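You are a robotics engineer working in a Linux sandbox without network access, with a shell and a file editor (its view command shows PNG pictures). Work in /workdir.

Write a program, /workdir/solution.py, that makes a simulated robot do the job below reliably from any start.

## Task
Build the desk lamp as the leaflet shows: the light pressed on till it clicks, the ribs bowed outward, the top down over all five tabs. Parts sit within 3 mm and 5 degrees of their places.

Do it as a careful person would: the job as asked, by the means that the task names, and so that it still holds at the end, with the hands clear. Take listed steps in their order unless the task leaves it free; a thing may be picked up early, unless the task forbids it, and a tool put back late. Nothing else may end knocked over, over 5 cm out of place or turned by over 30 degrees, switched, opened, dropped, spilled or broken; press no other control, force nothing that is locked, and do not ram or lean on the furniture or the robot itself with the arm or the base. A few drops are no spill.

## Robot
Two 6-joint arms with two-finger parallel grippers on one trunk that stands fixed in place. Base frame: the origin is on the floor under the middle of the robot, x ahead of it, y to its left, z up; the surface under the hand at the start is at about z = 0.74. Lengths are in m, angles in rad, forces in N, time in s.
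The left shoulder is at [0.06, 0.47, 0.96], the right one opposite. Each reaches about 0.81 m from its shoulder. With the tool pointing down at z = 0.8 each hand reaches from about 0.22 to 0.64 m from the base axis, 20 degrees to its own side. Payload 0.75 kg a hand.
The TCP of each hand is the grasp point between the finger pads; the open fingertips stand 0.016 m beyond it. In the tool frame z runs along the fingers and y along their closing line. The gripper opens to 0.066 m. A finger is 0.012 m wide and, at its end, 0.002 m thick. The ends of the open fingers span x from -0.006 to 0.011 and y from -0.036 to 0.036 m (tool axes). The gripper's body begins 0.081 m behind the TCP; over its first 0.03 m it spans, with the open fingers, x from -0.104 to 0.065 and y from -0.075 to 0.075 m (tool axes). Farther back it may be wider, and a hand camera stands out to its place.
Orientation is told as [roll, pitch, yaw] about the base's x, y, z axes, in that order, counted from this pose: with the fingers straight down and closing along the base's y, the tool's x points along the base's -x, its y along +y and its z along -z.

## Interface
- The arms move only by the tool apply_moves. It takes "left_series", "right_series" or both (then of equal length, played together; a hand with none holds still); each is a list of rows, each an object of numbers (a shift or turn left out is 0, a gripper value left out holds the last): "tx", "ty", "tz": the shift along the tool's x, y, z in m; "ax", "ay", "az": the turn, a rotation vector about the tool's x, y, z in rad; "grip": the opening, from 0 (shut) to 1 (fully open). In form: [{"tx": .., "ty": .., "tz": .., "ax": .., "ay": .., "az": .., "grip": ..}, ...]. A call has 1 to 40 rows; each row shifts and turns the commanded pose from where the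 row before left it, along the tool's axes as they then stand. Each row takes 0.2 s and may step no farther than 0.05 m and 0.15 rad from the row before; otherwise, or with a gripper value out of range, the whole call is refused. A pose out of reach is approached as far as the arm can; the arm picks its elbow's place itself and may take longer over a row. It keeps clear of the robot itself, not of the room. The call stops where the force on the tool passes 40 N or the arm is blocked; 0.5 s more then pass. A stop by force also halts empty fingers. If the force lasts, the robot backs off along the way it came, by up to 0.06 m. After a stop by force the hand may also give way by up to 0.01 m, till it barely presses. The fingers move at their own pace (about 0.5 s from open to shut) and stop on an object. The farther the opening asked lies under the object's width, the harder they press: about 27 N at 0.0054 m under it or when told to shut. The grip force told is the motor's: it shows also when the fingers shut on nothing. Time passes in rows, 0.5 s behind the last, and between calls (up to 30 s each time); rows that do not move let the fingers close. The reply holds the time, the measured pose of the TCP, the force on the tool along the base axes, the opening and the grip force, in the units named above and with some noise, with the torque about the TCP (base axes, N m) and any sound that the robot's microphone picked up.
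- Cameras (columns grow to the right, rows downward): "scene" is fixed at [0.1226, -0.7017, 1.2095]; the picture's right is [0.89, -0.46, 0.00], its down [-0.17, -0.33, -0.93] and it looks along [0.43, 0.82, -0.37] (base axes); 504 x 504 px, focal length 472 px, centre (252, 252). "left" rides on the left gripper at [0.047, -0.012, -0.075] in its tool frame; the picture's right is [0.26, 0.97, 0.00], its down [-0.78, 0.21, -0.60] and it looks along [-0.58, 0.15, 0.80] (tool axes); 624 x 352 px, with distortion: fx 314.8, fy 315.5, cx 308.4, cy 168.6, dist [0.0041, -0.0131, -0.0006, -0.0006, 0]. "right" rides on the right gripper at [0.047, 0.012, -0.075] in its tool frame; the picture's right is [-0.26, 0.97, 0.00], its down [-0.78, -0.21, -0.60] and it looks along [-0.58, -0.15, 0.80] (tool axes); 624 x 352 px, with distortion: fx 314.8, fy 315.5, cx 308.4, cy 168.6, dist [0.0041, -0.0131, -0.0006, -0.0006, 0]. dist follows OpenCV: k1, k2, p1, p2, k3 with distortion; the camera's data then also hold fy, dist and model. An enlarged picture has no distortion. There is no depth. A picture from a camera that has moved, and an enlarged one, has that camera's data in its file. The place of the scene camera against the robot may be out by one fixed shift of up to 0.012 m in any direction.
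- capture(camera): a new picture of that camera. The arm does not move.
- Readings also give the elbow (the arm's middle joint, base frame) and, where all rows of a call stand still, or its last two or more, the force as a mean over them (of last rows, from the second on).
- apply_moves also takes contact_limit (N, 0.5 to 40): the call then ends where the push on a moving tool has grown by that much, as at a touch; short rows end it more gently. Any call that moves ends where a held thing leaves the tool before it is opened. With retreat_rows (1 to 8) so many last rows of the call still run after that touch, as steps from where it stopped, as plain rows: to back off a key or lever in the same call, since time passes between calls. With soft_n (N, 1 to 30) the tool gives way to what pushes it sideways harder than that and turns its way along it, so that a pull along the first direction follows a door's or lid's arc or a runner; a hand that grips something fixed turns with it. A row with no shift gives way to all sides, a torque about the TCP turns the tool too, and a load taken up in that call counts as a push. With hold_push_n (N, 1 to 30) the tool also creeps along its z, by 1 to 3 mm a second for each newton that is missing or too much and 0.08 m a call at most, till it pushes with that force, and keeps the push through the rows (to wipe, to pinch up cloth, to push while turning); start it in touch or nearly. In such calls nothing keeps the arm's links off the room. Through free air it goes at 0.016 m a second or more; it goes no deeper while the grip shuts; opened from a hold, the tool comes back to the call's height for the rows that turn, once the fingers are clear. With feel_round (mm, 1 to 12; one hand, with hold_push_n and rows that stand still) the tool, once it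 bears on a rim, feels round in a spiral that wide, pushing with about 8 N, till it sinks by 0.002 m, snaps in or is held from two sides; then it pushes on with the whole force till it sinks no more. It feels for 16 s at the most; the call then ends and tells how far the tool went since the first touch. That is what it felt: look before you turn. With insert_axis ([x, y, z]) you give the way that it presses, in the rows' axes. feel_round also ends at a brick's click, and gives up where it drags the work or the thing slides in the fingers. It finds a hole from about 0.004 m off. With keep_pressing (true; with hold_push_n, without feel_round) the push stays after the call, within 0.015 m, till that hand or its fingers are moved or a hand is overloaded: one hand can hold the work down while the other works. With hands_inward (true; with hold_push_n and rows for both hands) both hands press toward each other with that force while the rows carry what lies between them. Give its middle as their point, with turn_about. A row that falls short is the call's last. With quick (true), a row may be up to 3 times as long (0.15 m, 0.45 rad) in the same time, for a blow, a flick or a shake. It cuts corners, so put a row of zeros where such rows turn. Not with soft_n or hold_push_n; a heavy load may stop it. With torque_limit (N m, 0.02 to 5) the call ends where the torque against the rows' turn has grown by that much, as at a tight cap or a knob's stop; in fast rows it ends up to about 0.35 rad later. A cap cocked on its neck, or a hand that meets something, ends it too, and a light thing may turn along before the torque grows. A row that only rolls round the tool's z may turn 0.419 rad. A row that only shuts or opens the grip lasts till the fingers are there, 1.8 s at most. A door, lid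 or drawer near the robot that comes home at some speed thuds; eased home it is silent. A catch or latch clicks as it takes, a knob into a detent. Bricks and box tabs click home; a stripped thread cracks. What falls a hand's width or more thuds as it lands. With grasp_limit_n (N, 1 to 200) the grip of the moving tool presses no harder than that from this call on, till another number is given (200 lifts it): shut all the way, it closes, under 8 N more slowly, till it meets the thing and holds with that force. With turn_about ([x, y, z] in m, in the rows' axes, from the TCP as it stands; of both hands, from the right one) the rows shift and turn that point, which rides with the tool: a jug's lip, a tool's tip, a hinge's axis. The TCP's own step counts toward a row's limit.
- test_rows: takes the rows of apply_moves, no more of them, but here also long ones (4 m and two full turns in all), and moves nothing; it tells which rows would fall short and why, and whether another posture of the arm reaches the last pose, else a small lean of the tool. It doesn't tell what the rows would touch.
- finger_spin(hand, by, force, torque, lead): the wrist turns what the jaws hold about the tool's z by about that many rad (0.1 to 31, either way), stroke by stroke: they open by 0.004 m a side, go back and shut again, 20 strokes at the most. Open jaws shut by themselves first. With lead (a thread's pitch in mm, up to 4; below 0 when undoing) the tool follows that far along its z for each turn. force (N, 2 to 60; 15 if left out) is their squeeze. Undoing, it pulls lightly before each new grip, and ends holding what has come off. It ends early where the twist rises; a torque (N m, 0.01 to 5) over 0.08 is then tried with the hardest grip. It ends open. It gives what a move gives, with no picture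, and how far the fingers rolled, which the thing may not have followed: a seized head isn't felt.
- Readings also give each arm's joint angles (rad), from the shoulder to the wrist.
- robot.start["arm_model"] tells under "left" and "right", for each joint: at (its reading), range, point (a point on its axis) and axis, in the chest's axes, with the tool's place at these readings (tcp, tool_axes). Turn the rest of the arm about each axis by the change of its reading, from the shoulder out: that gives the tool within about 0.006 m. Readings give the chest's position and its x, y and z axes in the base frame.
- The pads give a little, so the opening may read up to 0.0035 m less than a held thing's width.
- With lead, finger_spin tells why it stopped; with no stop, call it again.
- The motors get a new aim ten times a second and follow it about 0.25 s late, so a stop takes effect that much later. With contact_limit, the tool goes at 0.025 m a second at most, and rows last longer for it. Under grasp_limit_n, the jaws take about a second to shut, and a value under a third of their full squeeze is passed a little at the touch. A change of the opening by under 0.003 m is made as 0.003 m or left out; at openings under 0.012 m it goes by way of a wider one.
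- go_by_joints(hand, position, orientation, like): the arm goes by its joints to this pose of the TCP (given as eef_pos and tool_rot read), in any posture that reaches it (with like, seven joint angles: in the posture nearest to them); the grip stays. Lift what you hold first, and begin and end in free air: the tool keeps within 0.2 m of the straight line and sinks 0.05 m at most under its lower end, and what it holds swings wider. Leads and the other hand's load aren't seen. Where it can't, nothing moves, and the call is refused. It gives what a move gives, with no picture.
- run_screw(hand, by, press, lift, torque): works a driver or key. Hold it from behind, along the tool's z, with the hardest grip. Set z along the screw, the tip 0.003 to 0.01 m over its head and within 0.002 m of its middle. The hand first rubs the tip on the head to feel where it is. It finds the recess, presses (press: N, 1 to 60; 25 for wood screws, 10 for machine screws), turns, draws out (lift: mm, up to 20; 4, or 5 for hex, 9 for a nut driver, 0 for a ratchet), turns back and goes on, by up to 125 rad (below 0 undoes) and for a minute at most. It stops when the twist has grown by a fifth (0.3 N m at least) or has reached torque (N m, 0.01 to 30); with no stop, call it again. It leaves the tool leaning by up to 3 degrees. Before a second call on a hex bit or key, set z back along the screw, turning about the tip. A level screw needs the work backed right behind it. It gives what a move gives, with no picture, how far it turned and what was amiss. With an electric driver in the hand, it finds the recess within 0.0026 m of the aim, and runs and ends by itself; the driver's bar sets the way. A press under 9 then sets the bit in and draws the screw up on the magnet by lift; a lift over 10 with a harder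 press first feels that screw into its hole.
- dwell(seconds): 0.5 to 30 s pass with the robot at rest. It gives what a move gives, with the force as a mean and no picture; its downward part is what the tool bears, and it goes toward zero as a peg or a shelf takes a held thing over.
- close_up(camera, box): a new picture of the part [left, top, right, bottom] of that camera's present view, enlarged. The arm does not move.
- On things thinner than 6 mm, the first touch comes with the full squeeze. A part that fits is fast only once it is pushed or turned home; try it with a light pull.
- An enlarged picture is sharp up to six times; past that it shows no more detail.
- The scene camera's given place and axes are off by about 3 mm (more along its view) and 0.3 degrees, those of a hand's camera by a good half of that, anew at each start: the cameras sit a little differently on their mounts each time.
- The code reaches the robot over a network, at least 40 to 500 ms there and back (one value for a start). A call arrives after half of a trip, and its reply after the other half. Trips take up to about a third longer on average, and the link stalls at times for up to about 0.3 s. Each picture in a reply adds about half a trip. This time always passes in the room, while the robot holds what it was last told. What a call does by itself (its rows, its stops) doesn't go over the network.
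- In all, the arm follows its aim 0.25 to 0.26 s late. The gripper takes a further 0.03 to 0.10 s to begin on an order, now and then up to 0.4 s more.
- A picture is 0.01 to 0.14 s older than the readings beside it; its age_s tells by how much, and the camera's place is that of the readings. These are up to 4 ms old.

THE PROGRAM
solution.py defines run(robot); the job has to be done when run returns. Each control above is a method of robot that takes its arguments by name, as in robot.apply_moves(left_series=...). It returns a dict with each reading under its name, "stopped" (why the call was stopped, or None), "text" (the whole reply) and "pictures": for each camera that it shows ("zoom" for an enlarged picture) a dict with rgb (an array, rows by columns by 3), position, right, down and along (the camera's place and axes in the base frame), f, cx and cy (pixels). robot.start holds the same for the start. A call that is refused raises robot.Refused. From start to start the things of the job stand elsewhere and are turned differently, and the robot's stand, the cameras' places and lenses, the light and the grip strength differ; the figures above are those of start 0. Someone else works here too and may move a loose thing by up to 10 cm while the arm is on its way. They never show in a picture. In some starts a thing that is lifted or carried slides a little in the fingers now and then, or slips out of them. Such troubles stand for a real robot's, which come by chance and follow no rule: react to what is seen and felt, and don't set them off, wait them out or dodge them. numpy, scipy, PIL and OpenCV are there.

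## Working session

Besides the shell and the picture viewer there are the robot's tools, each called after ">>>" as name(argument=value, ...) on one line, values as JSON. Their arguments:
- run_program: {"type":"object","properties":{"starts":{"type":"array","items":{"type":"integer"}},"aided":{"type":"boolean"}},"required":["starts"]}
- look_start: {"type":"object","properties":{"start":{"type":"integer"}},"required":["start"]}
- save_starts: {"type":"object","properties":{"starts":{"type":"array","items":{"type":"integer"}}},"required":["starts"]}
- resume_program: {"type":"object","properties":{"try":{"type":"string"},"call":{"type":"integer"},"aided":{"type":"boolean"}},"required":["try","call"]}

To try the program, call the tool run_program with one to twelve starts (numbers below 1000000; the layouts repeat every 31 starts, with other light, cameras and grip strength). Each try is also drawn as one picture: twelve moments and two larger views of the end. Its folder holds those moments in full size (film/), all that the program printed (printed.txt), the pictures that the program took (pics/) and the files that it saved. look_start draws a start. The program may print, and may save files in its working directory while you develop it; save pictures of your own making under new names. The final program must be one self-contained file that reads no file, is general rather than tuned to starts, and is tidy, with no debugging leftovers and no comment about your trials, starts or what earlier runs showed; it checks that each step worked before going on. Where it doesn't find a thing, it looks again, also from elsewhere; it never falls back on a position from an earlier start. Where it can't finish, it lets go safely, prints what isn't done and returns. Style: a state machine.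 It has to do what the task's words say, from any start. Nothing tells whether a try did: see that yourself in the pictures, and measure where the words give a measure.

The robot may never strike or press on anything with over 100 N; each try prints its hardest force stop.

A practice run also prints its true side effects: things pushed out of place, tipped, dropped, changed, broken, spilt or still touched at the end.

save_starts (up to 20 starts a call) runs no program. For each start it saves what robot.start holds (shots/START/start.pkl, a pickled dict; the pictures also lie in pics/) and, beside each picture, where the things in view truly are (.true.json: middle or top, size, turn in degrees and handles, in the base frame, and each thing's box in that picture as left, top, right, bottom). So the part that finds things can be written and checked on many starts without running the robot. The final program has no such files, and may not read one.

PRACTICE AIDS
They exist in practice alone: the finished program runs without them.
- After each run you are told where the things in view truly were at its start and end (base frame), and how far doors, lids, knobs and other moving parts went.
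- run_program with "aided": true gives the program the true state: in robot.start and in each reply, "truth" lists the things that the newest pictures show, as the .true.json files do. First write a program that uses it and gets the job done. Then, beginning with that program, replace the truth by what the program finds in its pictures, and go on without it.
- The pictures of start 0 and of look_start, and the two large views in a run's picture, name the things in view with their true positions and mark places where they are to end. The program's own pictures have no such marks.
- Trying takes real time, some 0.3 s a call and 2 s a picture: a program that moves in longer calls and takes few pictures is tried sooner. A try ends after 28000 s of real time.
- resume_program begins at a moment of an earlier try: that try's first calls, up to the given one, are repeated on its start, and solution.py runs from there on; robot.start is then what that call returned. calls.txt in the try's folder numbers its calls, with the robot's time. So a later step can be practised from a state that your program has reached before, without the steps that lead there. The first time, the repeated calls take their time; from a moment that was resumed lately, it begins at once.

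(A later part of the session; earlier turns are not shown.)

```bash
cd /workdir/dev; cat p2_vision.py
```

```text
from p1_core import *  # DBG


# ---------------------------------------------------------------- pictures

OTHER, MAT, WALNUT, PLYWOOD, ORANGE, YELLOW, WHITE, DARK, OUTSIDE = range(9)
REDNESS, YELLOWNESS, PALENESS = (1.0, -0.5, -0.5), (0.5, 0.5, -1.0), (0.3, -1.0, 0.7)
BLONDNESS = (-0.7, 1.5, -0.5)      # tells plywood from walnut and from the tube
DARKNESS = (-0.3, -0.3, -0.4)
USUAL_MAT = np.array([165.0, 180.0, 146.0])


def grow(mask, by):
    return cv2.distanceTransform((~mask).astype(np.uint8), cv2.DIST_L2, 3) <= by


def mat_colour(rgb):
    """The colour of the green mat, which serves as the grey card; None if little of it shows."""
    pixels = rgb[::3, ::3].reshape(-1, 3)
    green = (pixels[:, 1] > 1.02 * pixels[:, 0]) & (pixels[:, 1] > 1.1 * pixels[:, 2]) & (pixels[:, 1] > 90)
    return np.median(pixels[green], axis=0) if green.mean() > 0.15 else None


class View:
    """A picture with its camera's pose and its pixels sorted into colour classes."""

    def __init__(self, data, camera, mat):
        self.pose = camera
        self.focal = np.array([data["f"], data.get("fy", data["f"])])
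        self.centre = np.array([data["cx"], data["cy"]])
        self.dist = data.get("dist", np.zeros(5))
        self.colour = (data["rgb"].astype(np.float32) + 4) / np.float32(mat + 4)
        self.size = np.array(self.colour.shape[1::-1])
        smooth = cv2.GaussianBlur(self.colour, (0, 0), 1.0)
        u, v = np.log(smooth[..., 0] / smooth[..., 1]), np.log(smooth[..., 2] / smooth[..., 1])
        w, light = u + 0.45 * v, smooth.max(axis=2)
        self.labels = np.select(
            [(light < 0.34) & (u < 0.3), (abs(u - 0.02) < 0.09) & (abs(v) < 0.065), (v < -0.24) & (w < 0.09),
             (v < -0.78 * u) & (u > 0.38), (v < -0.55), w > 0.28, (u > 0.21) & (v < -0.12),
             (v > 0.05) & (u > 0.05) & (u < 0.22) & (light > 0.6)],
            [DARK, MAT, YELLOW, ORANGE, YELLOW, WALNUT, PLYWOOD, WHITE], OTHER).astype(np.uint8)
        thick = ~grow(self.labels != DARK, 0.02 * data["f"])
        self.hidden = grow(thick, 0.035 * data["f"]) & grow(self.labels == DARK, 0.008 * data["f"])

    def pixels(self, points):
        """Pixel places of points given in the camera's frame."""
        depth = np.maximum(points[..., 2], 1e-3)
        x, y = np.clip(points[..., 0] / depth, -3, 3), np.clip(points[..., 1] / depth, -3, 3)
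        k1, k2, p1, p2, _ = self.dist
        r2 = np.minimum(x * x + y * y, 1.6)
        gain = 1 + r2 * (k1 + r2 * k2)
        bent = np.stack([x * gain + 2 * p1 * x * y + p2 * (r2 + 2 * x * x),
                         y * gain + 2 * p2 * x * y + p1 * (r2 + 2 * y * y)], axis=-1)
        return bent * self.focal + self.centre

    def project(self, points):
        return self.pixels(carry(inverse(self.pose), points))

    def read(self, image, uv, outside):
        inside = ((uv >= 0) & (uv < self.size)).all(axis=-1)
        index = np.clip(uv, 0, self.size - 1).astype(int)
        return np.where(inside, image[index[..., 1], index[..., 0]], outside)

    def classes(self, points):
        return self.read(self.labels, self.project(points), OUTSIDE)

    def cover(self, bodies, margin=1.5 * MM):
        """The pixels behind the fingers and behind these convex bodies (sets of corner points)."""
        mask = self.hidden.astype(np.uint8)
        for corners in bodies:
            hull = cv2.convexHull(np.round(self.project(corners)).astype(np.int32))
            width = 2 * margin * self.focal[0] / norm(corners.mean(axis=0) - self.pose[:3, 3])
            cv2.fillConvexPoly(mask, hull, 1)
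            cv2.polylines(mask, [hull], True, 1, int(width) + 1)
        return mask.astype(bool)


# ---------------------------------------------------------------- models of the parts

def ring(radius, z=0.0, count=16):
    a = np.arange(count) * 2 * np.pi / count
    return np.c_[radius * np.cos(a), radius * np.sin(a), np.full(count, z)] * MM


def rectangle(x0, x1, y0, y1, z=0.0):
    return np.array([[x0, y0, z], [x1, y0, z], [x1, y1, z], [x0, y1, z]]) * MM


def along_outline(corners, spacing):
    """Points along a closed outline, with the direction of the side that each lies on."""
    points, tangents = [], []
    for a, b in zip(corners, np.roll(corners, -1, axis=0)):
        n = max(1, round(norm(b - a) / spacing))
        points += [a + (b - a) * (k + 0.5) / n for k in range(n)]
        tangents += [unit(b - a)] * n
    return np.array(points), np.array(tangents)


def edge_rows(points, tangents, one, other, channel, always=False):
    """Edge samples: place, direction, the normals of the two faces that meet, colour weights, and
    whether the edge shows always or only where it is part of the silhouette."""
    parts = [np.broadcast_to(x, points.shape) for x in (points, tangents, one, other, channel)]
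    return np.c_[np.hstack(parts), np.full(len(points), float(always))]


def solid_edges(corners, depth, channel, spacing=3 * MM, bottom=True):
    """The edges of a flat outline (counter-clockwise) that is drawn down by depth."""
    points, tangents = along_outline(corners, spacing)
    outward = np.cross(tangents, UP)
    rows = [edge_rows(points, tangents, outward, UP, channel)]
    if bottom:
        rows.append(edge_rows(points - UP * depth, tangents, outward, -UP, channel))
    sides = np.cross(unit(np.roll(corners, -1, axis=0) - corners), UP)
    for drop in np.arange(0.7 * spacing, depth - 0.5 * spacing, spacing):
        rows.append(edge_rows(corners - UP * drop, UP, sides, np.roll(sides, 1, axis=0), channel))
    return np.vstack(rows)


def turned_edges(profile, channel, count=48):
    """The rims of a round solid whose profile is given as radius and height, from the bottom up."""
    outward = unit(ring(1, 0, count))
    slopes = unit(np.diff(np.array(profile, float), axis=0))
    faces = [-UP] + [outward * up - UP * out for out, up in slopes] + [UP]
    return np.vstack([edge_rows(ring(radius, z, count), np.cross(UP, outward), below, above, channel)
                      for (radius, z), below, above in zip(profile, faces, faces[1:])])


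def marking_edges(corners, channel, spacing=2 * MM):
    """The edges of a patch on a face; the channel is higher inside than around it."""
    points, tangents = along_outline(corners, spacing)
    outward = np.cross(tangents, UP)
    return edge_rows(points, tangents, outward, outward, channel, always=True)


def placed_edges(rows, T):
    turned = [rows[:, k:k + 3] @ T[:3, :3].T for k in (3, 6, 9)]
    return np.hstack([carry(T, rows[:, :3])] + turned + [rows[:, 12:]])


def slot_edges(inner, outer, width):
    rows = marking_edges(rectangle(inner, outer, -width / 2, width / 2), np.negative(REDNESS))
    return np.vstack([placed_edges(rows, flat_pose(0, 0, 0, k * FIFTH)) for k in range(5)])


def slot_points(*radii):
    return np.vstack([ring(r, 0, 5) for r in radii])


def spread_over(poses, points):
    return np.einsum("nij,kj->nki", poses[:, :3, :3], points) + poses[:, None, :3, 3]


class Probes:
    """Points of a part and around it, each with what its colour class counts for."""

    def __init__(self, *groups):
        self.points = np.vstack([points for points, *_ in groups])
        tables = []
        for points, weight, wanted, covering in groups:
            table = np.full(OUTSIDE + 1, -1.0)
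            table[[DARK, OUTSIDE, *covering]] = 0
            table[list(wanted)] = 1
            tables.append(np.tile(table * weight / len(points), (len(points), 1)))
        self.table = np.vstack(tables) / sum(weight for _, weight, *_ in groups)

    def score(self, view, poses):
        return self.table[np.arange(len(self.points)), view.classes(spread_over(poses, self.points))].sum(axis=1)


class Part:
    def __init__(self, name, level, radius, height, colour, probes, edges, period=0.0, slots=None):
        self.name = name
        self.level = TABLE + level * MM      # height of its origin when it stands on the table
        self.radius, self.height = radius * MM, height * MM
        self.colour, self.probes, self.edges = colour, probes, edges
        self.period, self.slots = period, slots    # the turn after which it looks the same; points in its slots
        self.middle = UP * (height / 2 - level) * MM
        self.hull = np.vstack([ring(radius, z - level, 24) for z in (0, height)])


FIFTH = 2 * np.pi / 5
SLOT_RADIUS = 48 * MM
RIB_BODY, RIB_TAB, RIB_TOP = 115.5 * MM, 15.5 * MM, 127.5 * MM
RIB_PITCH = 46 * MM
UPRIGHT = pose(rot_x(np.pi / 2))


def rib_outline():
    t = np.linspace(0, 1, 13)
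    bow = np.c_[15 - 7 * t + 17 * np.sin(np.pi * t ** 0.7), 115.5 * t]
    top = [(2, 115.5), (2, 124.5), (0, 127.5), (-8, 127.5), (-10, 124.5), (-10, 115.5), (-16, 115.5)]
    foot = [(-16, 0), (-12, 0), (-12, -14.5), (-11, -15.5), (11, -15.5), (12, -14.5), (12, 0)]
    outline = np.vstack([bow, top, foot])
    return np.c_[outline, np.full(len(outline), 2.0)] * MM


RIB_EDGES = placed_edges(solid_edges(rib_outline(), 4 * MM, REDNESS), UPRIGHT)
RIB_FINE_EDGES = placed_edges(np.vstack([solid_edges(rib_outline(), 4 * MM, REDNESS, MM)] + [
    row for row in solid_edges(rib_outline(), 4 * MM, REDNESS, 0.15 * MM) if row[5]]), UPRIGHT)
RIB_CORNERS = carry(UPRIGHT, np.vstack([rib_outline(), rib_outline() - 4 * MM * UP]))
RIB_PIECES = [RIB_CORNERS[keep] for keep in (RIB_CORNERS[:, 2] > -MM, (RIB_CORNERS[:, 2] < MM) & (abs(RIB_CORNERS[:, 0]) < 13 * MM))]
RIB_FACE = np.array([(x, 0, z) for x, z in ((-8, 30), (18, 30), (-8, 65), (18, 65), (-8, 100), (8, 100), (-4, 121))]) * MM
RIB_TAB_TOP = np.array([(x, y, 127.5) for x in (-7, -4, -1) for y in (-2, 0, 2)]) * MM
RIB_SHOULDER = np.array([(x, y, 115.5) for x in np.linspace(2.3, 7.7, 10) for y in (-1.2, -0.4, 0.4, 1.2)]) * MM
RIB_BY_SHOULDER = np.array([(x, y, z) for d in np.linspace(0.3, 2.5, 5) for x, z in ((8 + 0.3 * d, 115.5 - d), (2, 115.5 + d))
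                            for y in (-1.2, -0.4, 0.4, 1.2)]) * MM
SLOT = rectangle(-12.2, 12.2, -2.15, 2.15)
SLOT_EDGES = marking_edges(SLOT, DARKNESS, 0.4 * MM)
RIB_SEATS = [flat_pose(0, k * RIB_PITCH, 0) for k in range(-2, 3)]
STANDING = (PLYWOOD, ORANGE, OTHER)

BASE = Part("base", 25, 72, 33, (WALNUT,),
            Probes((ring(65, 0, 24), 3, (WALNUT,), STANDING), (ring(87, -12, 24), 3, (MAT,), STANDING),
                   (ring(4, 8, 6), 1, (YELLOW, ORANGE, WHITE), (PLYWOOD, OTHER))),
            np.vstack([solid_edges(ring(72, 0, 120), 0, REDNESS, bottom=False), slot_edges(36.2, 60.3, 3.9)]),
            FIFTH, slot_points(39, 45, 51, 57))
TOP = Part("top", 6, 60, 26, (WALNUT,),
           Probes((ring(55, 0, 24), 3, (WALNUT,), STANDING), (ring(67, -3, 24), 3, (MAT,), STANDING),
                  (ring(4, 12, 6), 1, (WALNUT,), ())),
           np.vstack([solid_edges(ring(60, 0, 120), 6 * MM, REDNESS), slot_edges(37.8, 50.5, 4.45)]),
           FIFTH, slot_points(40, 44, 48))
PUCK = Part("light", 0, 24.5, 27, (YELLOW,),
            Probes((ring(10, 25, 8), 2, (YELLOW,), ()), (ring(20.5, 22, 12), 1, (WHITE,), (OTHER,)),
                   (ring(37, 12, 12), 1, (MAT,), STANDING + (WALNUT,))),
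            np.vstack([marking_edges(ring(16.05, 22.1, 48), YELLOWNESS),
                       turned_edges(((24.5, 0), (24.5, 18.4), (20.8, 22.1)), PALENESS)[48:]]))
TUBE = Part("tube", 0, 28, 111, (ORANGE,),
            Probes((np.vstack([ring(25.5, 111, 12), ring(23, 55, 8), ring(23, 5, 12)]), 2, (ORANGE,), (WALNUT,)),
                   (np.vstack([ring(35, 111, 16), ring(35, 0, 16)]), 2, (MAT,), STANDING + (WALNUT, WHITE))),
            solid_edges(ring(28, 111, 72), 111 * MM, REDNESS))


def block_with(seats):
    """The slotted block with ribs in these seats; its x axis points the way of their bows."""
    groups = [(along_outline(rectangle(-24, 24, -109, 109), 16 * MM)[0], 1, (WALNUT,), STANDING),
              (along_outline(rectangle(-41, 41, -126, 126, -10), 16 * MM)[0], 1, (MAT,), STANDING)]
    groups += [(carry(RIB_SEATS[k], RIB_FACE), 0.2, (PLYWOOD,), (OTHER, ORANGE)) for k in seats]
    rib, slot = RIB_EDGES[RIB_EDGES[:, 2] > MM], marking_edges(SLOT, np.negative(REDNESS))
    edges = [marking_edges(rectangle(-30, 30, -115, 115), REDNESS, 3 * MM)]
    edges += [placed_edges(rib if k in seats else slot, T) for k, T in enumerate(RIB_SEATS)]
    return Part("block", 20, 119, 148 if seats else 20, (WALNUT, PLYWOOD), Probes(*groups), np.vstack(edges),
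                2 * np.pi if seats else np.pi)


def finger_edges(near_y):
    """The outline of the open fingers' ends as a hand's camera sees it, in the tool's frame."""
    rows = []
    for y, outline in ((near_y, ((-3.4, -10), (-1.2, 15.1), (9.5, 14.6), (15.2, -10))),
                       (-near_y, ((-7.2, -10), (-1.8, 15.9), (8.5, 15.9), (16.4, -10)))):
        corners = np.array([(x * MM, y, z * MM) for x, z in outline])
        for a, b, outward in zip(corners, corners[1:], ((-1, 0, 0), UP, (1, 0, 0))):
            rows.append(edge_rows(np.linspace(a, b, 16)[2:-2], unit(b - a), outward, outward, DARKNESS, always=True))
    return np.vstack(rows)


def rib_silhouette(eye, channel):
    """Those of a rib's edges that have no other part of it before or behind them, as seen from eye."""
    rows = RIB_FINE_EDGES.copy()
    rows[:, 12:15] = channel
    sight = rows[:, :3] + 0.15 * MM * (rows[:, 6:9] + rows[:, 9:12]) - eye
    ways = (np.linspace(-2, 2, 21)[:, None] * MM - eye[1]) / sight[:, 1]
    x, _, z = np.moveaxis(eye + sight * ways[..., None], -1, 0) / MM
    face = cv2.fillPoly(np.zeros((1600, 600), np.uint8), [np.int32(rib_outline()[:, :2] / MM * 10 + 200)], 1)
    return rows[~face[np.int32(z * 10 + 200).clip(0, 1599), np.int32(x * 10 + 200).clip(0, 599)].any(axis=0)]


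def clear_of_ribs(rows, eye, seats):
    """Those of the block's edges that have no other rib before or behind them, as seen from eye."""
    for k in seats:
        y, sight = RIB_SEATS[k][1, 3], rows[:, :3] - eye
        x, _, z = (eye + sight * ((y - eye[1]) / sight[:, 1])[:, None]).T / MM
        rows = rows[(abs(x - 6) > 25) | (abs(z - 65) > 66) | (abs(rows[:, 1] - y) < 3 * MM)]
    return rows


# ---------------------------------------------------------------- finding and measuring

def grid_poses(xs, ys, z, yaws=(0.0,)):
    x, y, yaw = (a.ravel() for a in np.meshgrid(xs, ys, yaws))
    poses = np.tile(np.eye(4), (len(x), 1, 1))
    poses[:, 0, 0] = poses[:, 1, 1] = np.cos(yaw)
    poses[:, 0, 1], poses[:, 1, 0] = -np.sin(yaw), np.sin(yaw)
    poses[:, :3, 3] = np.c_[x, y, np.full(len(x), z)]
    return poses


def best_pose(view, probes, poses):
    """The best-scoring pose; of several that score alike, the middle one."""
    scores = np.concatenate([probes.score(view, poses[k:k + 4000]) for k in range(0, len(poses), 4000)])
    best = poses[scores.argmax()]
    alike = poses[(scores > scores.max() - 0.02) & (norm(poses[:, :3, 3] - best[:3, 3]) < 0.015)]
    alike = alike[alike[:, :3, 0] @ best[:3, 0] > 0.98]
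    return flat_pose(*alike[:, :3, 3].mean(axis=0), yaw_of(alike.mean(axis=0))), scores.max()


def spot(view, part, near=(0.47, 0.15), span=(0.3, 0.62), level=None):
    """Where the part most likely stands upright in this view, and how well it matches (1 at best)."""
    level = part.level if level is None else level
    step = min(part.radius / 6, 8 * MM)
    cells = grid_poses(*(c + np.arange(-s, s + step / 2, step) for c, s in zip(near, span)), level)
    likely = grow(np.isin(view.labels, part.colour), 0.03 * view.focal[0])
    cells = cells[view.read(likely, view.project(cells[:, :3, 3] + UP * 0.01), False)]
    if not len(cells):
        return None, -1.0
    coarse, fine = [0.0], np.zeros(1)
    if part.period and part.slots is None:
        coarse, fine = np.arange(0, part.period, 0.12), np.arange(-4, 5) * 0.02
    T, _ = best_pose(view, part.probes, np.vstack([cells @ flat_pose(0, 0, 0, yaw) for yaw in coarse]))
    shifts = np.linspace(-step, step, 9)
    T, score = best_pose(view, part.probes, grid_poses(T[0, 3] + shifts, T[1, 3] + shifts, level, yaw_of(T) + fine))
    if part.slots is not None:
        shifts = np.arange(-4, 5) * MM
        poses = grid_poses(T[0, 3] + shifts, T[1, 3] + shifts, level, np.arange(0, part.period, 0.025))
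        redness = cv2.GaussianBlur(view.colour @ np.float32(REDNESS), (0, 0), 1.0)
        redness[view.hidden] = usual = np.median(view.read(redness, view.project(carry(T, ring(45))), 0.3))
        T = poses[view.read(redness, view.project(spread_over(poses, part.slots)), usual).sum(axis=1).argmin()]
    return T, score


def find_edges(view, rows, T, reach, hidden):
    """Seeks the model's visible edges across their direction, up to reach pixels off.
    Returns the samples found, their normals and places in the picture, and how many were sought."""
    eye = inverse(T)[:3, 3] - rows[:, :3]
    one, other = (eye * rows[:, 6:9]).sum(axis=1), (eye * rows[:, 9:12]).sum(axis=1)
    shown = (one * other < 0) | (rows[:, 15] > 0)
    rows, outward = rows[shown], (abs(other)[:, None] * rows[:, 6:9] + abs(one)[:, None] * rows[:, 9:12])[shown]
    outward[rows[:, 15] > 0] = rows[rows[:, 15] > 0, 6:9]
    uv = view.pixels(carry(T, rows[:, :3]))
    normals = unit(view.pixels(carry(T, rows[:, :3] + 1e-4 * rows[:, 3:6])) - uv)[:, ::-1] * (1, -1)
    normals *= np.sign(((view.pixels(carry(T, rows[:, :3] + 1e-4 * unit(outward))) - uv) * normals).sum(axis=1))[:, None]
    blur = max(0.8, view.focal[0] / 1200)
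    steps = np.arange(-reach - 2 * blur, reach + 2 * blur + 0.01, 0.5)
    lines = uv[:, None] + steps[:, None] * normals[:, None]
    free = ~view.read(hidden, lines[:, abs(steps) <= 3], True).any(axis=1)
    rows, uv, normals, lines = rows[free], uv[free], normals[free], lines[free]
    if not len(rows):
        return rows, normals, uv, 0
    grid = np.float32(lines - 0.5)
    profiles = cv2.remap(view.colour, grid[..., 0], grid[..., 1], cv2.INTER_LINEAR, borderMode=cv2.BORDER_REPLICATE)
    slopes = -ndimage.gaussian_filter1d((profiles * rows[:, None, 12:15]).sum(axis=2), 2 * blur, order=1, mode="nearest")
    slopes *= 2 * blur * ~view.read(hidden, lines, True)
    peak = (slopes * np.exp(-0.5 * (steps / (1.5 * reach)) ** 2) * (abs(steps) <= reach)).argmax(axis=1)
    a, b, c = (slopes[np.arange(len(peak)), np.clip(peak + k, 0, len(steps) - 1)] for k in (-1, 0, 1))
    offsets = steps[peak] + 0.25 * (a - c) / np.minimum(a - 2 * b + c, -1e-9)
    found = (b > 0.012) & (b >= a) & (b >= c)
    return rows[found], normals[found], (uv + offsets[:, None] * normals)[found], len(rows)


def fit(view, rows, guess, spread, reach=4 * MM, bodies=(), start=None):
    """Fits an edge model's pose. spread is how far it may lie from guess, as shifts and turns in
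    its own axes. Returns the pose, the share of its visible edges that match, and their number."""
    hidden = view.cover(bodies)
    prior = inverse(view.pose) @ guess
    T = prior if start is None else inverse(view.pose) @ start
    scale = view.focal[0] / norm(carry(T, rows[:, :3].mean(axis=0)))
    noise = max(0.7, 0.2 * MM * scale)
    reach = max(reach * scale, 3 * noise)
    for reach in np.r_[reach, np.geomspace(reach, 3 * noise, 5)]:
        found, normals, places, sought = find_edges(view, rows, T, reach, hidden)
        if len(found) < 8:
            return guess, 0.0, 0

        def misses(pose_):
            return ((view.pixels(carry(pose_, found[:, :3])) - places) * normals).sum(axis=1)

        for width in np.geomspace(reach, max(reach / 4, noise), 4):
            miss = misses(T)
            slopes = np.stack([(misses(T @ motion(d)) - miss) * 1e5 for d in np.eye(6) * 1e-5], axis=1)
            weights = 1 / (1 + (miss / width) ** 2) / noise
            system = np.vstack([slopes * weights[:, None], np.diag(1 / np.asarray(spread))])
            T = T @ motion(-np.linalg.lstsq(system, np.r_[miss * weights, difference(prior, T) / spread], rcond=None)[0])
    matched = int((abs(misses(T)) < 1.5 * noise).sum())
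    view.debug = getattr(view, "debug", []) + [(places, misses(T), view.pixels(carry(T, found[:, :3])), found, normals)]  # DBG
    return view.pose @ T, matched / sought, matched


def fit_rib(view, guess, about, spread, reach, lowest=-1.0):
    """Fits a rib's outline, from that height of it up; spread counts at the point that it turns about."""
    rows = rib_silhouette(carry(inverse(guess), view.pose[:3, 3]), BLONDNESS)
    pivot = pose(None, carry(inverse(guess), about))
    rows = placed_edges(rows[(rows[:, 2] > lowest) & (rows[:, 2] < 0.1)], inverse(pivot))
    T, share, count = fit(view, rows, guess @ pivot, spread, reach)
    return T @ inverse(pivot), share, count


def find_shoulder(view, T):
    """A held rib's pose, slid along its length till its shoulder lies on the band of shade that the hand casts there."""
    slides = np.arange(-16, 8, 0.1)[:, None] * MM * UP
    brightness = np.log(cv2.GaussianBlur(view.colour.mean(axis=2), (0, 0), 1.0))

    def seen(points):
        u, v = np.moveaxis(view.project(carry(T, points + slides[:, None])) - 0.5, -1, 0)
        return ndimage.map_coordinates(brightness, [v, u], order=1, mode="nearest").mean(axis=1)

    shade = seen(RIB_BY_SHOULDER) - seen(RIB_SHOULDER)
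    view.shade = shade.max()  # DBG
    return T @ pose(None, slides[shade.argmax()]) if shade.max() > 0.06 else T
```

```bash
cd /workdir/dev; cat p3_arm.py p4_plan.py
```

```text
from p2_vision import *  # DBG


# ---------------------------------------------------------------- the arms

class Calibration:
    """Where the hands truly are at given joint readings. Each arm's zero errors, its give under
    load and its camera's seat are learnt from pictures of the lamp base, which lies level."""

    SPREAD = np.r_[np.full(6, 0.03), np.full(3, 0.03), np.full(3, 0.4 * MM), np.full(3, 0.003)]
    NOISE = np.r_[np.full(3, 0.7 * MM), np.full(3, 0.004)]
    AT_ODDS = 25.0

    def __init__(self, mounts):
        self.mounts = mounts
        self.values = {side: np.zeros(len(self.SPREAD)) for side in mounts}
        self.places, self.sightings, self.cost = [], [], 0.0

    def error(self, side, q):
        error = self.values[side][:6].copy()
        error[[1, 2, 4]] += self.values[side][6:9] * levers(q)[[1, 2, 4]]
        return error

    def tool(self, side, q):
        return forward(SHOULDER[side], q + self.error(side, q))

    def camera(self, side, q):
        return self.tool(side, q) @ motion(self.values[side][9:]) @ self.mounts[side]

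    def joints(self, side, T, near=None):
        """The joint readings at which the tool truly stands at T."""
        q = backward(SHOULDER[side], T, near)
        return q - self.error(side, q - self.error(side, q))

    def base_moved(self):
        if self.places and self.places[-1] is not None:
            self.places.append(None)

    def learn(self, side, q, seen):
        """Takes in the base's pose as this arm's camera saw it; returns its pose on the table.
        A sighting that is at odds with those before it means that the base has been moved."""
        base = self.camera(side, q) @ seen
        fresh = not self.places or self.places[-1] is None
        if fresh:
            self.places[-1:] = [np.r_[base[:2, 3], yaw_of(base)]]
        turns = round((self.places[-1][2] - yaw_of(base)) / FIFTH)
        self.sightings.append((side, q, seen @ flat_pose(0, 0, 0, turns * FIFTH), len(self.places) - 1))
        n = len(self.SPREAD)

        def misses(x):
            self.values = {"left": x[:n], "right": x[n:2 * n]}
            self.places = list(x[2 * n:].reshape(-1, 3))
            rows = [difference(self.place(k), self.camera(side_, q_) @ seen_) / self.NOISE
                    for side_, q_, seen_, k in self.sightings]
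            return np.concatenate([x[:2 * n] / np.tile(self.SPREAD, 2)] + rows)

        start = np.concatenate([self.values["left"], self.values["right"]] + self.places)
        solved = least_squares(misses, start, x_scale=0.01, loss="soft_l1", f_scale=3.0, ftol=1e-3, max_nfev=8)
        self.rise = solved.cost - self.cost  # DBG
        if solved.cost > self.cost + self.AT_ODDS and not fresh:
            misses(start)
            self.sightings.pop()
            self.base_moved()
            return self.learn(side, q, seen)
        misses(solved.x)
        self.cost = solved.cost
        return self.place(-1)

    def looks(self, side, here=False):
        """How often this arm has seen the base: in all, or where it stands now."""
        return sum(seer == side and (not here or k == len(self.places) - 1) for seer, _, _, k in self.sightings)

    def place(self, k):
        x, y, yaw = self.places[k]
        return flat_pose(x, y, BASE.level, yaw)


def read_pose(reply, side):
    return pose(Rotation.from_euler("xyz", reply[side + "_tool_rot"]).as_matrix() @ DOWNWARD, reply[side + "_eef_pos"])


def camera_mount(start, side):
    """Where a hand's camera sits on the tool, set right by where it sees the fingertips."""
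    data = start["pictures"][side]
    view = View(data, inverse(read_pose(start, side)) @ camera_pose(data), USUAL_MAT)
    view.hidden[:] = False
    fingers = finger_edges(np.copysign(Arm.OPENING / 2, view.pose[1, 3]))
    tool, share, _ = fit(view, fingers, np.eye(4), np.repeat([2 * MM, 0.002], 3), 5 * MM)
    return inverse(tool) @ view.pose if share > 0.6 else view.pose


def eased(n):
    """n fractions of a way that begin and end gently."""
    steps = np.minimum(1, np.minimum(np.arange(1, n + 1) / 2, np.arange(n, 0, -1) / 3))
    return np.cumsum(steps) / steps.sum()


class Arm:
    """Moves one hand to true poses, making up for the sag and the friction of its soft joints."""

    SAG = np.array([0.0, 0.05, 0.03, 0.0, 0.0, 0.0])
    FRICTION = np.array([0.0045, 0.013, 0.0105, 0.005, 0.006, 0.008])
    STIFFNESS = np.array([95.0, 165.0, 245.0, 48.0, 79.0, 15.0])
    SHAKE = (1.3, -1.15, 1.0, -0.85, 0.7, -0.55, 0.0)
    OPENING = 0.066

    def __init__(self, robot, side, calibration):
        self.robot, self.side, self.calibration = robot, side, calibration
        self.shoulder = SHOULDER[side]
        self.take(robot.start)
        self.command, self.goal = read_pose(robot.start, side), self.q
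        self.trim, self.adrift = np.zeros(6), True
        self.lens = {key: value for key, value in robot.start["pictures"][side].items() if key != "rgb"}
        self.mat = USUAL_MAT

    def take(self, reply):
        """Takes in a reply; the finely told position of the tool sharpens the coarsely told angles."""
        self.reply, self.width = reply, reply[self.side + "_grip_width"]
        q = np.delete(reply[self.side + "_joint angles"], 2) * JOINT_SIGNS[self.side]
        near, told = forward(self.shoulder, q), read_pose(reply, self.side)
        weights = np.repeat([20.0, 1.0], 3)
        miss = np.r_[told[:3, 3] - near[:3, 3], rotvec(told[:3, :3] @ near[:3, :3].T)] * weights
        system = np.vstack([jacobian(self.shoulder, q, near[:3, 3]) * weights[:, None], np.eye(6)])
        self.q = q + np.linalg.lstsq(system, np.r_[miss, np.zeros(6)], rcond=None)[0]

    @property
    def tool(self):
        return self.calibration.tool(self.side, self.q)

    def aim(self, q):
        """The joint command that leaves the arm at q."""
        return q - self.SAG * levers(q) + self.trim

    def give(self, force, point):
        """How far the joint commands must lead for the tool to push with this force at this point."""
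        return jacobian(self.shoulder, self.q, point)[:3].T @ force / self.STIFFNESS

    @property
    def force(self):
        """The force on the tool."""
        return np.array(self.reply.get(self.side + "_mean force", self.reply[self.side + "_wrist_force"]))

    def send(self, commands, opening=None, **options):
        """Plays joint commands, one for each row; returns why the call stopped, if it did."""
        rows = []
        for command in commands:
            for target in between(self.command, forward(self.shoulder, command), 0.048, 0.145):
                rows.append(dict(zip(("tx", "ty", "tz", "ax", "ay", "az"), difference(self.command, target).tolist())))
                self.command = target
        if opening is not None:
            rows[0]["grip"] = min(1.0, opening / self.OPENING)
        return self.play(rows, **options)

    def play(self, rows, **options):
        for k in range(0, len(rows), 40):
            self.take(self.robot.apply_moves(**{self.side + "_series": rows[k:k + 40]}, **options))
            stop = self.reply["stopped"] or ("out of reach" if "out of reach" in self.reply["text"] else None)
            if stop:
                self.adrift, self.goal = True, self.q
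                self.command = forward(self.shoulder, self.aim(self.q))
                return stop
        return None

    def insist(self, stop):
        if stop:
            raise Trouble(f"the {self.side} arm fell short: {stop}")

    def swing(self, q):
        """Goes by the joints, through free air; the robot's command then agrees with the one kept here."""
        self.goal, command = q, self.aim(q)
        self.command = forward(self.shoulder, command)
        angles = Rotation.from_matrix(self.command[:3, :3] @ DOWNWARD).as_euler("xyz")
        like = np.insert(command * JOINT_SIGNS[self.side], 2, 0.0)
        self.take(self.robot.go_by_joints(hand=self.side, position=self.command[:3, 3].tolist(),
                                          orientation=angles.tolist(), like=like.tolist()))
        self.adrift = bool(self.reply["stopped"])
        self.insist(self.reply["stopped"])

    def anchor(self):
        if self.adrift:
            self.swing(self.goal)

    @property
    def target(self):
        return self.calibration.tool(self.side, self.goal)

    def way(self, targets, speed):
        """Joint readings along straight lines through the targets; the hand never rolls through its stop."""
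        way = [self.goal]
        for B in targets:
            A = self.calibration.tool(self.side, way[-1])
            turn = rotvec(B[:3, :3] @ A[:3, :3].T)
            middle = pose(rot(turn / 2) @ A[:3, :3], (A[:3, 3] + B[:3, 3]) / 2)
            rolls = [way[-1][5]] + [backward(self.shoulder, T, way[-1])[5] for T in (middle, B)]
            if abs(turn[2]) > 0.3 and abs(np.diff(rolls)).max() > np.pi:
                turn -= unit(turn) * 2 * np.pi
            for s in eased(int(max(norm(B[:3, 3] - A[:3, 3]) / (0.2 * speed), norm(turn) / 0.125)) + 3):
                T = pose(rot(turn * s) @ A[:3, :3], A[:3, 3] + s * (B[:3, 3] - A[:3, 3]))
                way.append(self.calibration.joints(self.side, T, way[-1]))
        return np.array(way)

    def glide(self, *targets, speed=0.17, opening=None, **options):
        """Moves through the targets; returns why it stopped short, if it did."""
        way = self.way(targets, speed)
        drag = self.FRICTION * np.tanh(np.diff(way, axis=0) / 0.0003)
        commands = [self.aim(q) + d for q, d in zip(way[1:], drag)]
        self.goal = way[-1]
        return self.send(commands + [commands[-1], self.aim(self.goal)], opening, **options)

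    def move(self, *targets, **options):
        self.insist(self.glide(*targets, **options))

    def go(self, T):
        """Moves through free air: straight, or by the joints where the wrist would have to whirl."""
        if abs(self.way([T], 0.1)[:, 4]).min() > 0.12:
            self.move(T)
        else:
            self.swing(self.calibration.joints(self.side, T, self.goal))

    def creep(self, targets, speed=0.05):
        """Goes on through targets that lie in a line; each step makes up for what the one before missed."""
        trim = self.trim
        try:
            for T in targets:
                self.move(T, speed=speed)
                self.robot.note("   creep", self.side, difference(T, self.tool)[:3] / MM)  # DBG
                self.trim = self.trim + np.clip(self.goal - self.q, -0.01, 0.01)
        finally:
            self.trim = trim

    def settle(self, T, within=1.0 * MM, tries=3):
        """Shakes the joints into the middle of their friction till the tool stands at T."""
        self.goal = self.calibration.joints(self.side, T, self.goal)
        for _ in range(tries):
            self.insist(self.send([self.aim(self.goal) + size * self.FRICTION for size in self.SHAKE]))
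            self.trim += 0.5 * np.clip(self.goal - self.q, -0.01, 0.01) * (self.SAG > 0)
            miss = difference(T, self.tool)
            self.robot.note("   settle", self.side, miss[:3] / MM, miss[3:] / DEG, "trim", self.trim * 1000)  # DBG
            if norm(miss[:2]) < within and abs(miss[2]) < 2 * within and norm(miss[3:]) < 6 * within:
                break

    def relax(self):
        """Stops pressing: the command goes to where the arm stands."""
        self.goal = self.q
        self.send([self.aim(self.q)] * 2)

    def grip(self, opening, force=None):
        options = {} if force is None else {"grasp_limit_n": force}
        self.play([{"grip": min(1.0, opening / self.OPENING)}], **options)
        return self.width

    def look(self, centre=None, radius=None):
        """A picture of the hand's camera: all of it, or enlarged around a ball."""
        if centre is None:
            data = self.robot.capture(camera=self.side)["pictures"][self.side]
        else:
            x, y, z = carry(inverse(self.calibration.camera(self.side, self.q)), centre)
            f, size = self.lens["f"], np.array([624, 352])
            half = np.clip(f * radius * norm([x, y, z]) / z ** 2, 30, 175) * size / size[1]
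            middle = np.clip([self.lens["cx"] + f * x / z, self.lens["cy"] + f * y / z], half, size - half)
            box = np.r_[middle - half, middle + half].round().astype(int).tolist()
            data = self.robot.close_up(camera=self.side, box=box)["pictures"]["zoom"]
        mat = mat_colour(data["rgb"])
        self.mat = self.mat if mat is None else mat
        view = View(data, self.calibration.camera(self.side, self.q), self.mat)
        view.side, view.q = self.side, self.q
        self.robot.keep(view, data)  # DBG
        return view


class Load:
    """A part that a hand has taken: where it stood, and how it sits in the fingers."""

    def __init__(self, arm, name, origin, hull):
        self.arm, self.name, self.origin, self.hull = arm, name, origin, hull
        self.held, self.width = inverse(arm.tool) @ origin, arm.width

    @property
    def pose(self):
        return self.arm.tool @ self.held

    def slipped(self):
        return self.arm.width < 0.5 * self.width or "left the tool" in (self.arm.reply["stopped"] or "")

    def check(self):
        if self.slipped():
            raise Trouble(f"the {self.name} slipped out of the fingers")
from p3_arm import *  # DBG


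# ---------------------------------------------------------------- room and reach

TIP = np.array([3.0, 0.0, 16.0]) * MM      # the middle between the fingertips, in the tool's frame
PINCH = {"base": (16 * MM, 0.5 * MM), "top": (34 * MM, 4 * MM),      # width and height at which a part is taken
         "light": (49 * MM, 6 * MM), "tube": (56 * MM, 88 * MM)}
RIB_GRASP = pose(np.diag([1.0, -1.0, -1.0]), np.array([6.0, 0.0, 74.0]) * MM)
PADS = np.array([3.0, 0.0, 8.0]) * MM      # where the fingers bear on a rib
OVER_BLOCK = 0.07
LEAFLET_FOOT, LEAFLET_SLOPE, LEAFLET_TOP = 0.61, 0.3, 1.01


def hand_points(opening):
    """Points on the outside of the gripper, in the tool's frame."""
    half = opening / MM / 2
    fingers = [(3 - s / 22 + i * (5 + s / 3), j * (half + out), 16 - s) for s in (0, 22, 44, 66)
               for i in (-1, 1) for j in (-1, 1) for out in (0.07 * s, 2 + 0.37 * s)]
    rail = [(x, y, z) for x, z in ((-16, -75), (22, -75), (-36, -95), (30, -95)) for y in range(-76, 77, 38)]
    camera = [(x, y, z) for x, z in ((45, -73), (65, -80)) for y in (-30, 0, 30)]
    bracket = [(x, y, z) for x, z in ((-40, -85), (-70, -108), (-102, -95), (-118, -118)) for y in (-22, 22)]
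    return np.vstack([np.array(fingers + rail + camera + bracket) * MM, ring(48, -150, 8), ring(48, -200, 8)])


def posts(part, T):
    """The room that a part takes, as upright cylinders: x, y, radius and the height of the top."""
    if part.name == "block":
        centres = carry(T, [(0, y, 0) for y in np.linspace(-0.09, 0.09, 7)])
        return np.array([(x, y, 0.039, TABLE + part.height) for x, y, _ in centres])
    return np.array([(T[0, 3], T[1, 3], part.radius, T[2, 3] - part.level + TABLE + part.height)])


def swept(part, A, B):
    return np.vstack([posts(part, T) for T in [A] + between(A, B)])


def gap(one, other):
    if not len(one) or not len(other):
        return 1.0
    return (norm(one[:, None, :2] - other[None, :, :2]) - one[:, None, 2] - other[None, :, 2]).min()


def apart(points, obstacles):
    """How far these points stay from the obstacles and above the table."""
    aside = norm(points[:, None, :2] - obstacles[None, :, :2]) - obstacles[:, 2]
    above = points[:, None, 2] - obstacles[:, 3]
    distances = np.hypot(np.maximum(aside, 0), np.maximum(above, 0)) + np.minimum(np.maximum(aside, above), 0)
    return min(distances.min(initial=1.0), points[:, 2].min() - TABLE)


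def clearance(T, opening, obstacles, wall):
    """How far the gripper at T stays from the obstacles, the table and the leaflet behind them."""
    points = carry(T, hand_points(opening))
    before = np.maximum(wall + LEAFLET_SLOPE * (points[:, 2] - TABLE) - points[:, 0], points[:, 2] - LEAFLET_TOP)
    points[:32, 2] = np.maximum(points[:32, 2], TABLE + 0.015)
    return min(apart(points, obstacles), before.min() + 0.01)


def backed(T, by):
    return T @ pose(None, (0, 0, -by))


def raised(side, T, z):
    """T at that height or above, drawn toward the shoulder as far as the arm needs."""
    T = shifted(T, UP * max(0.0, z - T[2, 3]))
    wrist = T[:3, 3] - T[:3, 2] * HAND - SHOULDER[side]
    excess = norm(wrist[:2]) - np.sqrt((WRIST_REACH - MM) ** 2 - wrist[2] ** 2)
    return shifted(T, -max(0.0, excess) * unit(wrist * (1, 1, 0)))


def pinch(side, part, T, turn, lean):
    """The tool pose that takes a round part, turned from the arm's own direction and leaning outward."""
    R = tool_axes(bearing(side, T[:3, 3]) + turn, lean)
    return pose(R, T[:3, 3] + UP * (PINCH[part.name][1] + 5 * MM * np.sin(lean)) - R @ TIP)


def opening_for(part):
    return min(Arm.OPENING, PINCH[part.name][0] + 0.024)


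def pinch_serves(side, part, places, turn, lean, obstacles, least):
    """Whether this grasp can take the part at its first place and bring it to the others."""
    first = pinch(side, part, places[0], turn, lean)
    grasps = [T @ inverse(places[0]) @ first for T in places]
    way = [backed(first, 0.08)] + between(backed(first, 0.08), first) + between(first, grasps[-1])
    if not reaches(side, *way) or not all(reaches(side, shifted(T, 0.05 * UP)) for T in grasps):
        return False
    wall = max(LEAFLET_FOOT, places[0][0, 3] + part.radius)
    return all(clearance(backed(T, by), opening_for(part), obstacles, wall) > least
               for T in grasps for by in (0, 0.04, 0.08))


def choose_pinch(side, part, places, obstacles, leans=(0.0, 0.3, 0.5, 0.65, 0.8)):
    """The most upright grasp, as turn and lean, that serves at all these places of the part."""
    for least in (0.012, 0.004):
        for lean in leans:
            for turn in (0, 0.3, -0.3, 0.45, -0.45, 0.6, -0.6, 0.9, -0.9, 1.3, -1.3, 1.7, -1.7):
                if pinch_serves(side, part, places, turn, lean, obstacles, least):
                    return turn, lean
    return None


def free_places(part, T, keep_out, later):
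    """Places for a loose part, the nearest first, where the left hand can take it straight from above."""
    places = grid_poses(np.arange(0.28, 0.56, 0.025), np.arange(-0.05, 0.62, 0.025), part.level)
    for place in places[np.argsort(norm(places[:, :3, 3] - T[:3, 3]))]:
        if (0.29 < norm(place[:2, 3] - SHOULDER["left"][:2]) < 0.545 and place[0, 3] - part.radius > 0.25
                and gap(posts(part, place), keep_out) > 0.025 and choose_pinch("left", part, [place], later, (0.0,))):
            yield place


def plan_shift(part, T, obstacles, keep_out, later):
    """Which arm brings a loose part to which free place, with which grasp; None if neither can."""
    for side in ("left", "right"):
        if choose_pinch(side, part, [T], obstacles):
            for place, _ in zip(free_places(part, T, keep_out, later), range(40)):
                place = place @ flat_pose(0, 0, 0, yaw_of(T) + bearing(side, place[:3, 3]) - bearing(side, T[:3, 3]))
                grasp = choose_pinch(side, part, [T, place], obstacles)
                if grasp:
                    return side, place, grasp
    return None


def block_grasp(T, lean, height=0.0):
    """The right hand takes the block across its width at its right end, leaning away from the ribs.
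    With a height, the pose on the way down to that grasp."""
    along = T[:3, 1] * np.sign(T[1, 1])
    R = tool_axes(np.arctan2(along[1], along[0]), lean)
    return pose(R, T[:3, 3] - (0.097 + 0.4 * height) * along + (height - 0.010) * UP - R @ TIP)


def block_posture(A, B, bends=(0.35, 0.2, 0.13), spare=0.0):
    """The right hand's lean, and whether its wrist is flipped, to slide the block from A to B with the
    wrist well bent; None if the arm cannot do it."""
    for bend, lean, flip in product(bends, (0.8, 0.93, 0.67), (False, True)):
        stops = [block_grasp(A, lean, OVER_BLOCK), block_grasp(A, lean), block_grasp(B, lean), block_grasp(B, lean, OVER_BLOCK)]
        way = [stops[0]] + [T for pair in zip(stops, stops[1:]) for T in between(*pair)]
        if reaches("right", *way, spare=spare, flip=flip, bend=bend):
            return lean, flip
    return None


def slot_pose(base, k):
    """Where the k-th rib stands in the base."""
    return base @ flat_pose(0, 0, 0, k * FIFTH) @ flat_pose(SLOT_RADIUS, 0, 0)


def slots_in_reach(base, spare=0.0):
    grasps = [slot_pose(base, k) @ RIB_GRASP for k in range(5)]
    return all(reaches("left", shifted(T, by * UP) @ flat_pose(0, 0, 0, roll), spare=spare)
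               for T in grasps for by in (0, 0.16) for roll in (-0.06, 0.06))


def ribs_in_reach(block, seats, spare=0.0):
    return all(reaches("left", shifted(block @ RIB_SEATS[k] @ RIB_GRASP, 0.05 * UP), spare=spare) for k in seats)


def block_goal(block, seats, obstacles):
    """The nearest place for the block from which the left hand can take every rib."""
    part, yaw = block_with(()), yaw_of(block)
    places = grid_poses(np.arange(0.29, 0.46, 0.02), np.arange(-0.02, 0.2, 0.02), part.level, yaw + np.arange(-2, 3) * 0.2)
    costs = norm(places[:, :3, 3] - block[:3, 3]) + 0.15 * norm(places[:, :3, 0] - block[:3, 0])
    for T in places[np.argsort(costs)]:
        if (ribs_in_reach(T, seats, 0.018) and posts(part, T)[:, 0].min() > 0.275
                and gap(swept(part, block, T), obstacles) > 0.012
                and block_posture(T, T, (0.22,), 0.012) and block_posture(block, T, (0.22,))):
            return T
    return None


def base_goal(base, lane, block, loose):
    """Where to build: within easy reach of the left arm, clear of the block's lane, and with as
    little as may be in the way. The base is turned so that no slot needs the wrist's blind angle."""
    best, least = None, np.inf
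    for T in grid_poses(np.arange(0.30, 0.53, 0.02), np.arange(0.14, 0.5, 0.02), BASE.level):
        distance = norm(T[:2, 3] - SHOULDER["left"][:2])
        if not 0.36 < distance < 0.465 or gap(posts(BASE, T), lane) < 0.025:
            continue
        off = wrap(yaw_of(base) - bearing("left", T[:3, 3]), FIFTH)
        T = T @ flat_pose(0, 0, 0, yaw_of(base) - off + np.copysign(max(abs(off), 0.4), off))
        way = swept(BASE, base, T)
        if gap(way, block) < min(0.015, gap(posts(BASE, base), block) - MM):
            continue
        cost = norm(T[:3, 3] - base[:3, 3]) + 2 * abs(distance - 0.42) + 0.3 * sum(gap(way, x) < 0.015 for x in loose)
        if cost < least:
            best, least = T, cost
    return best
```

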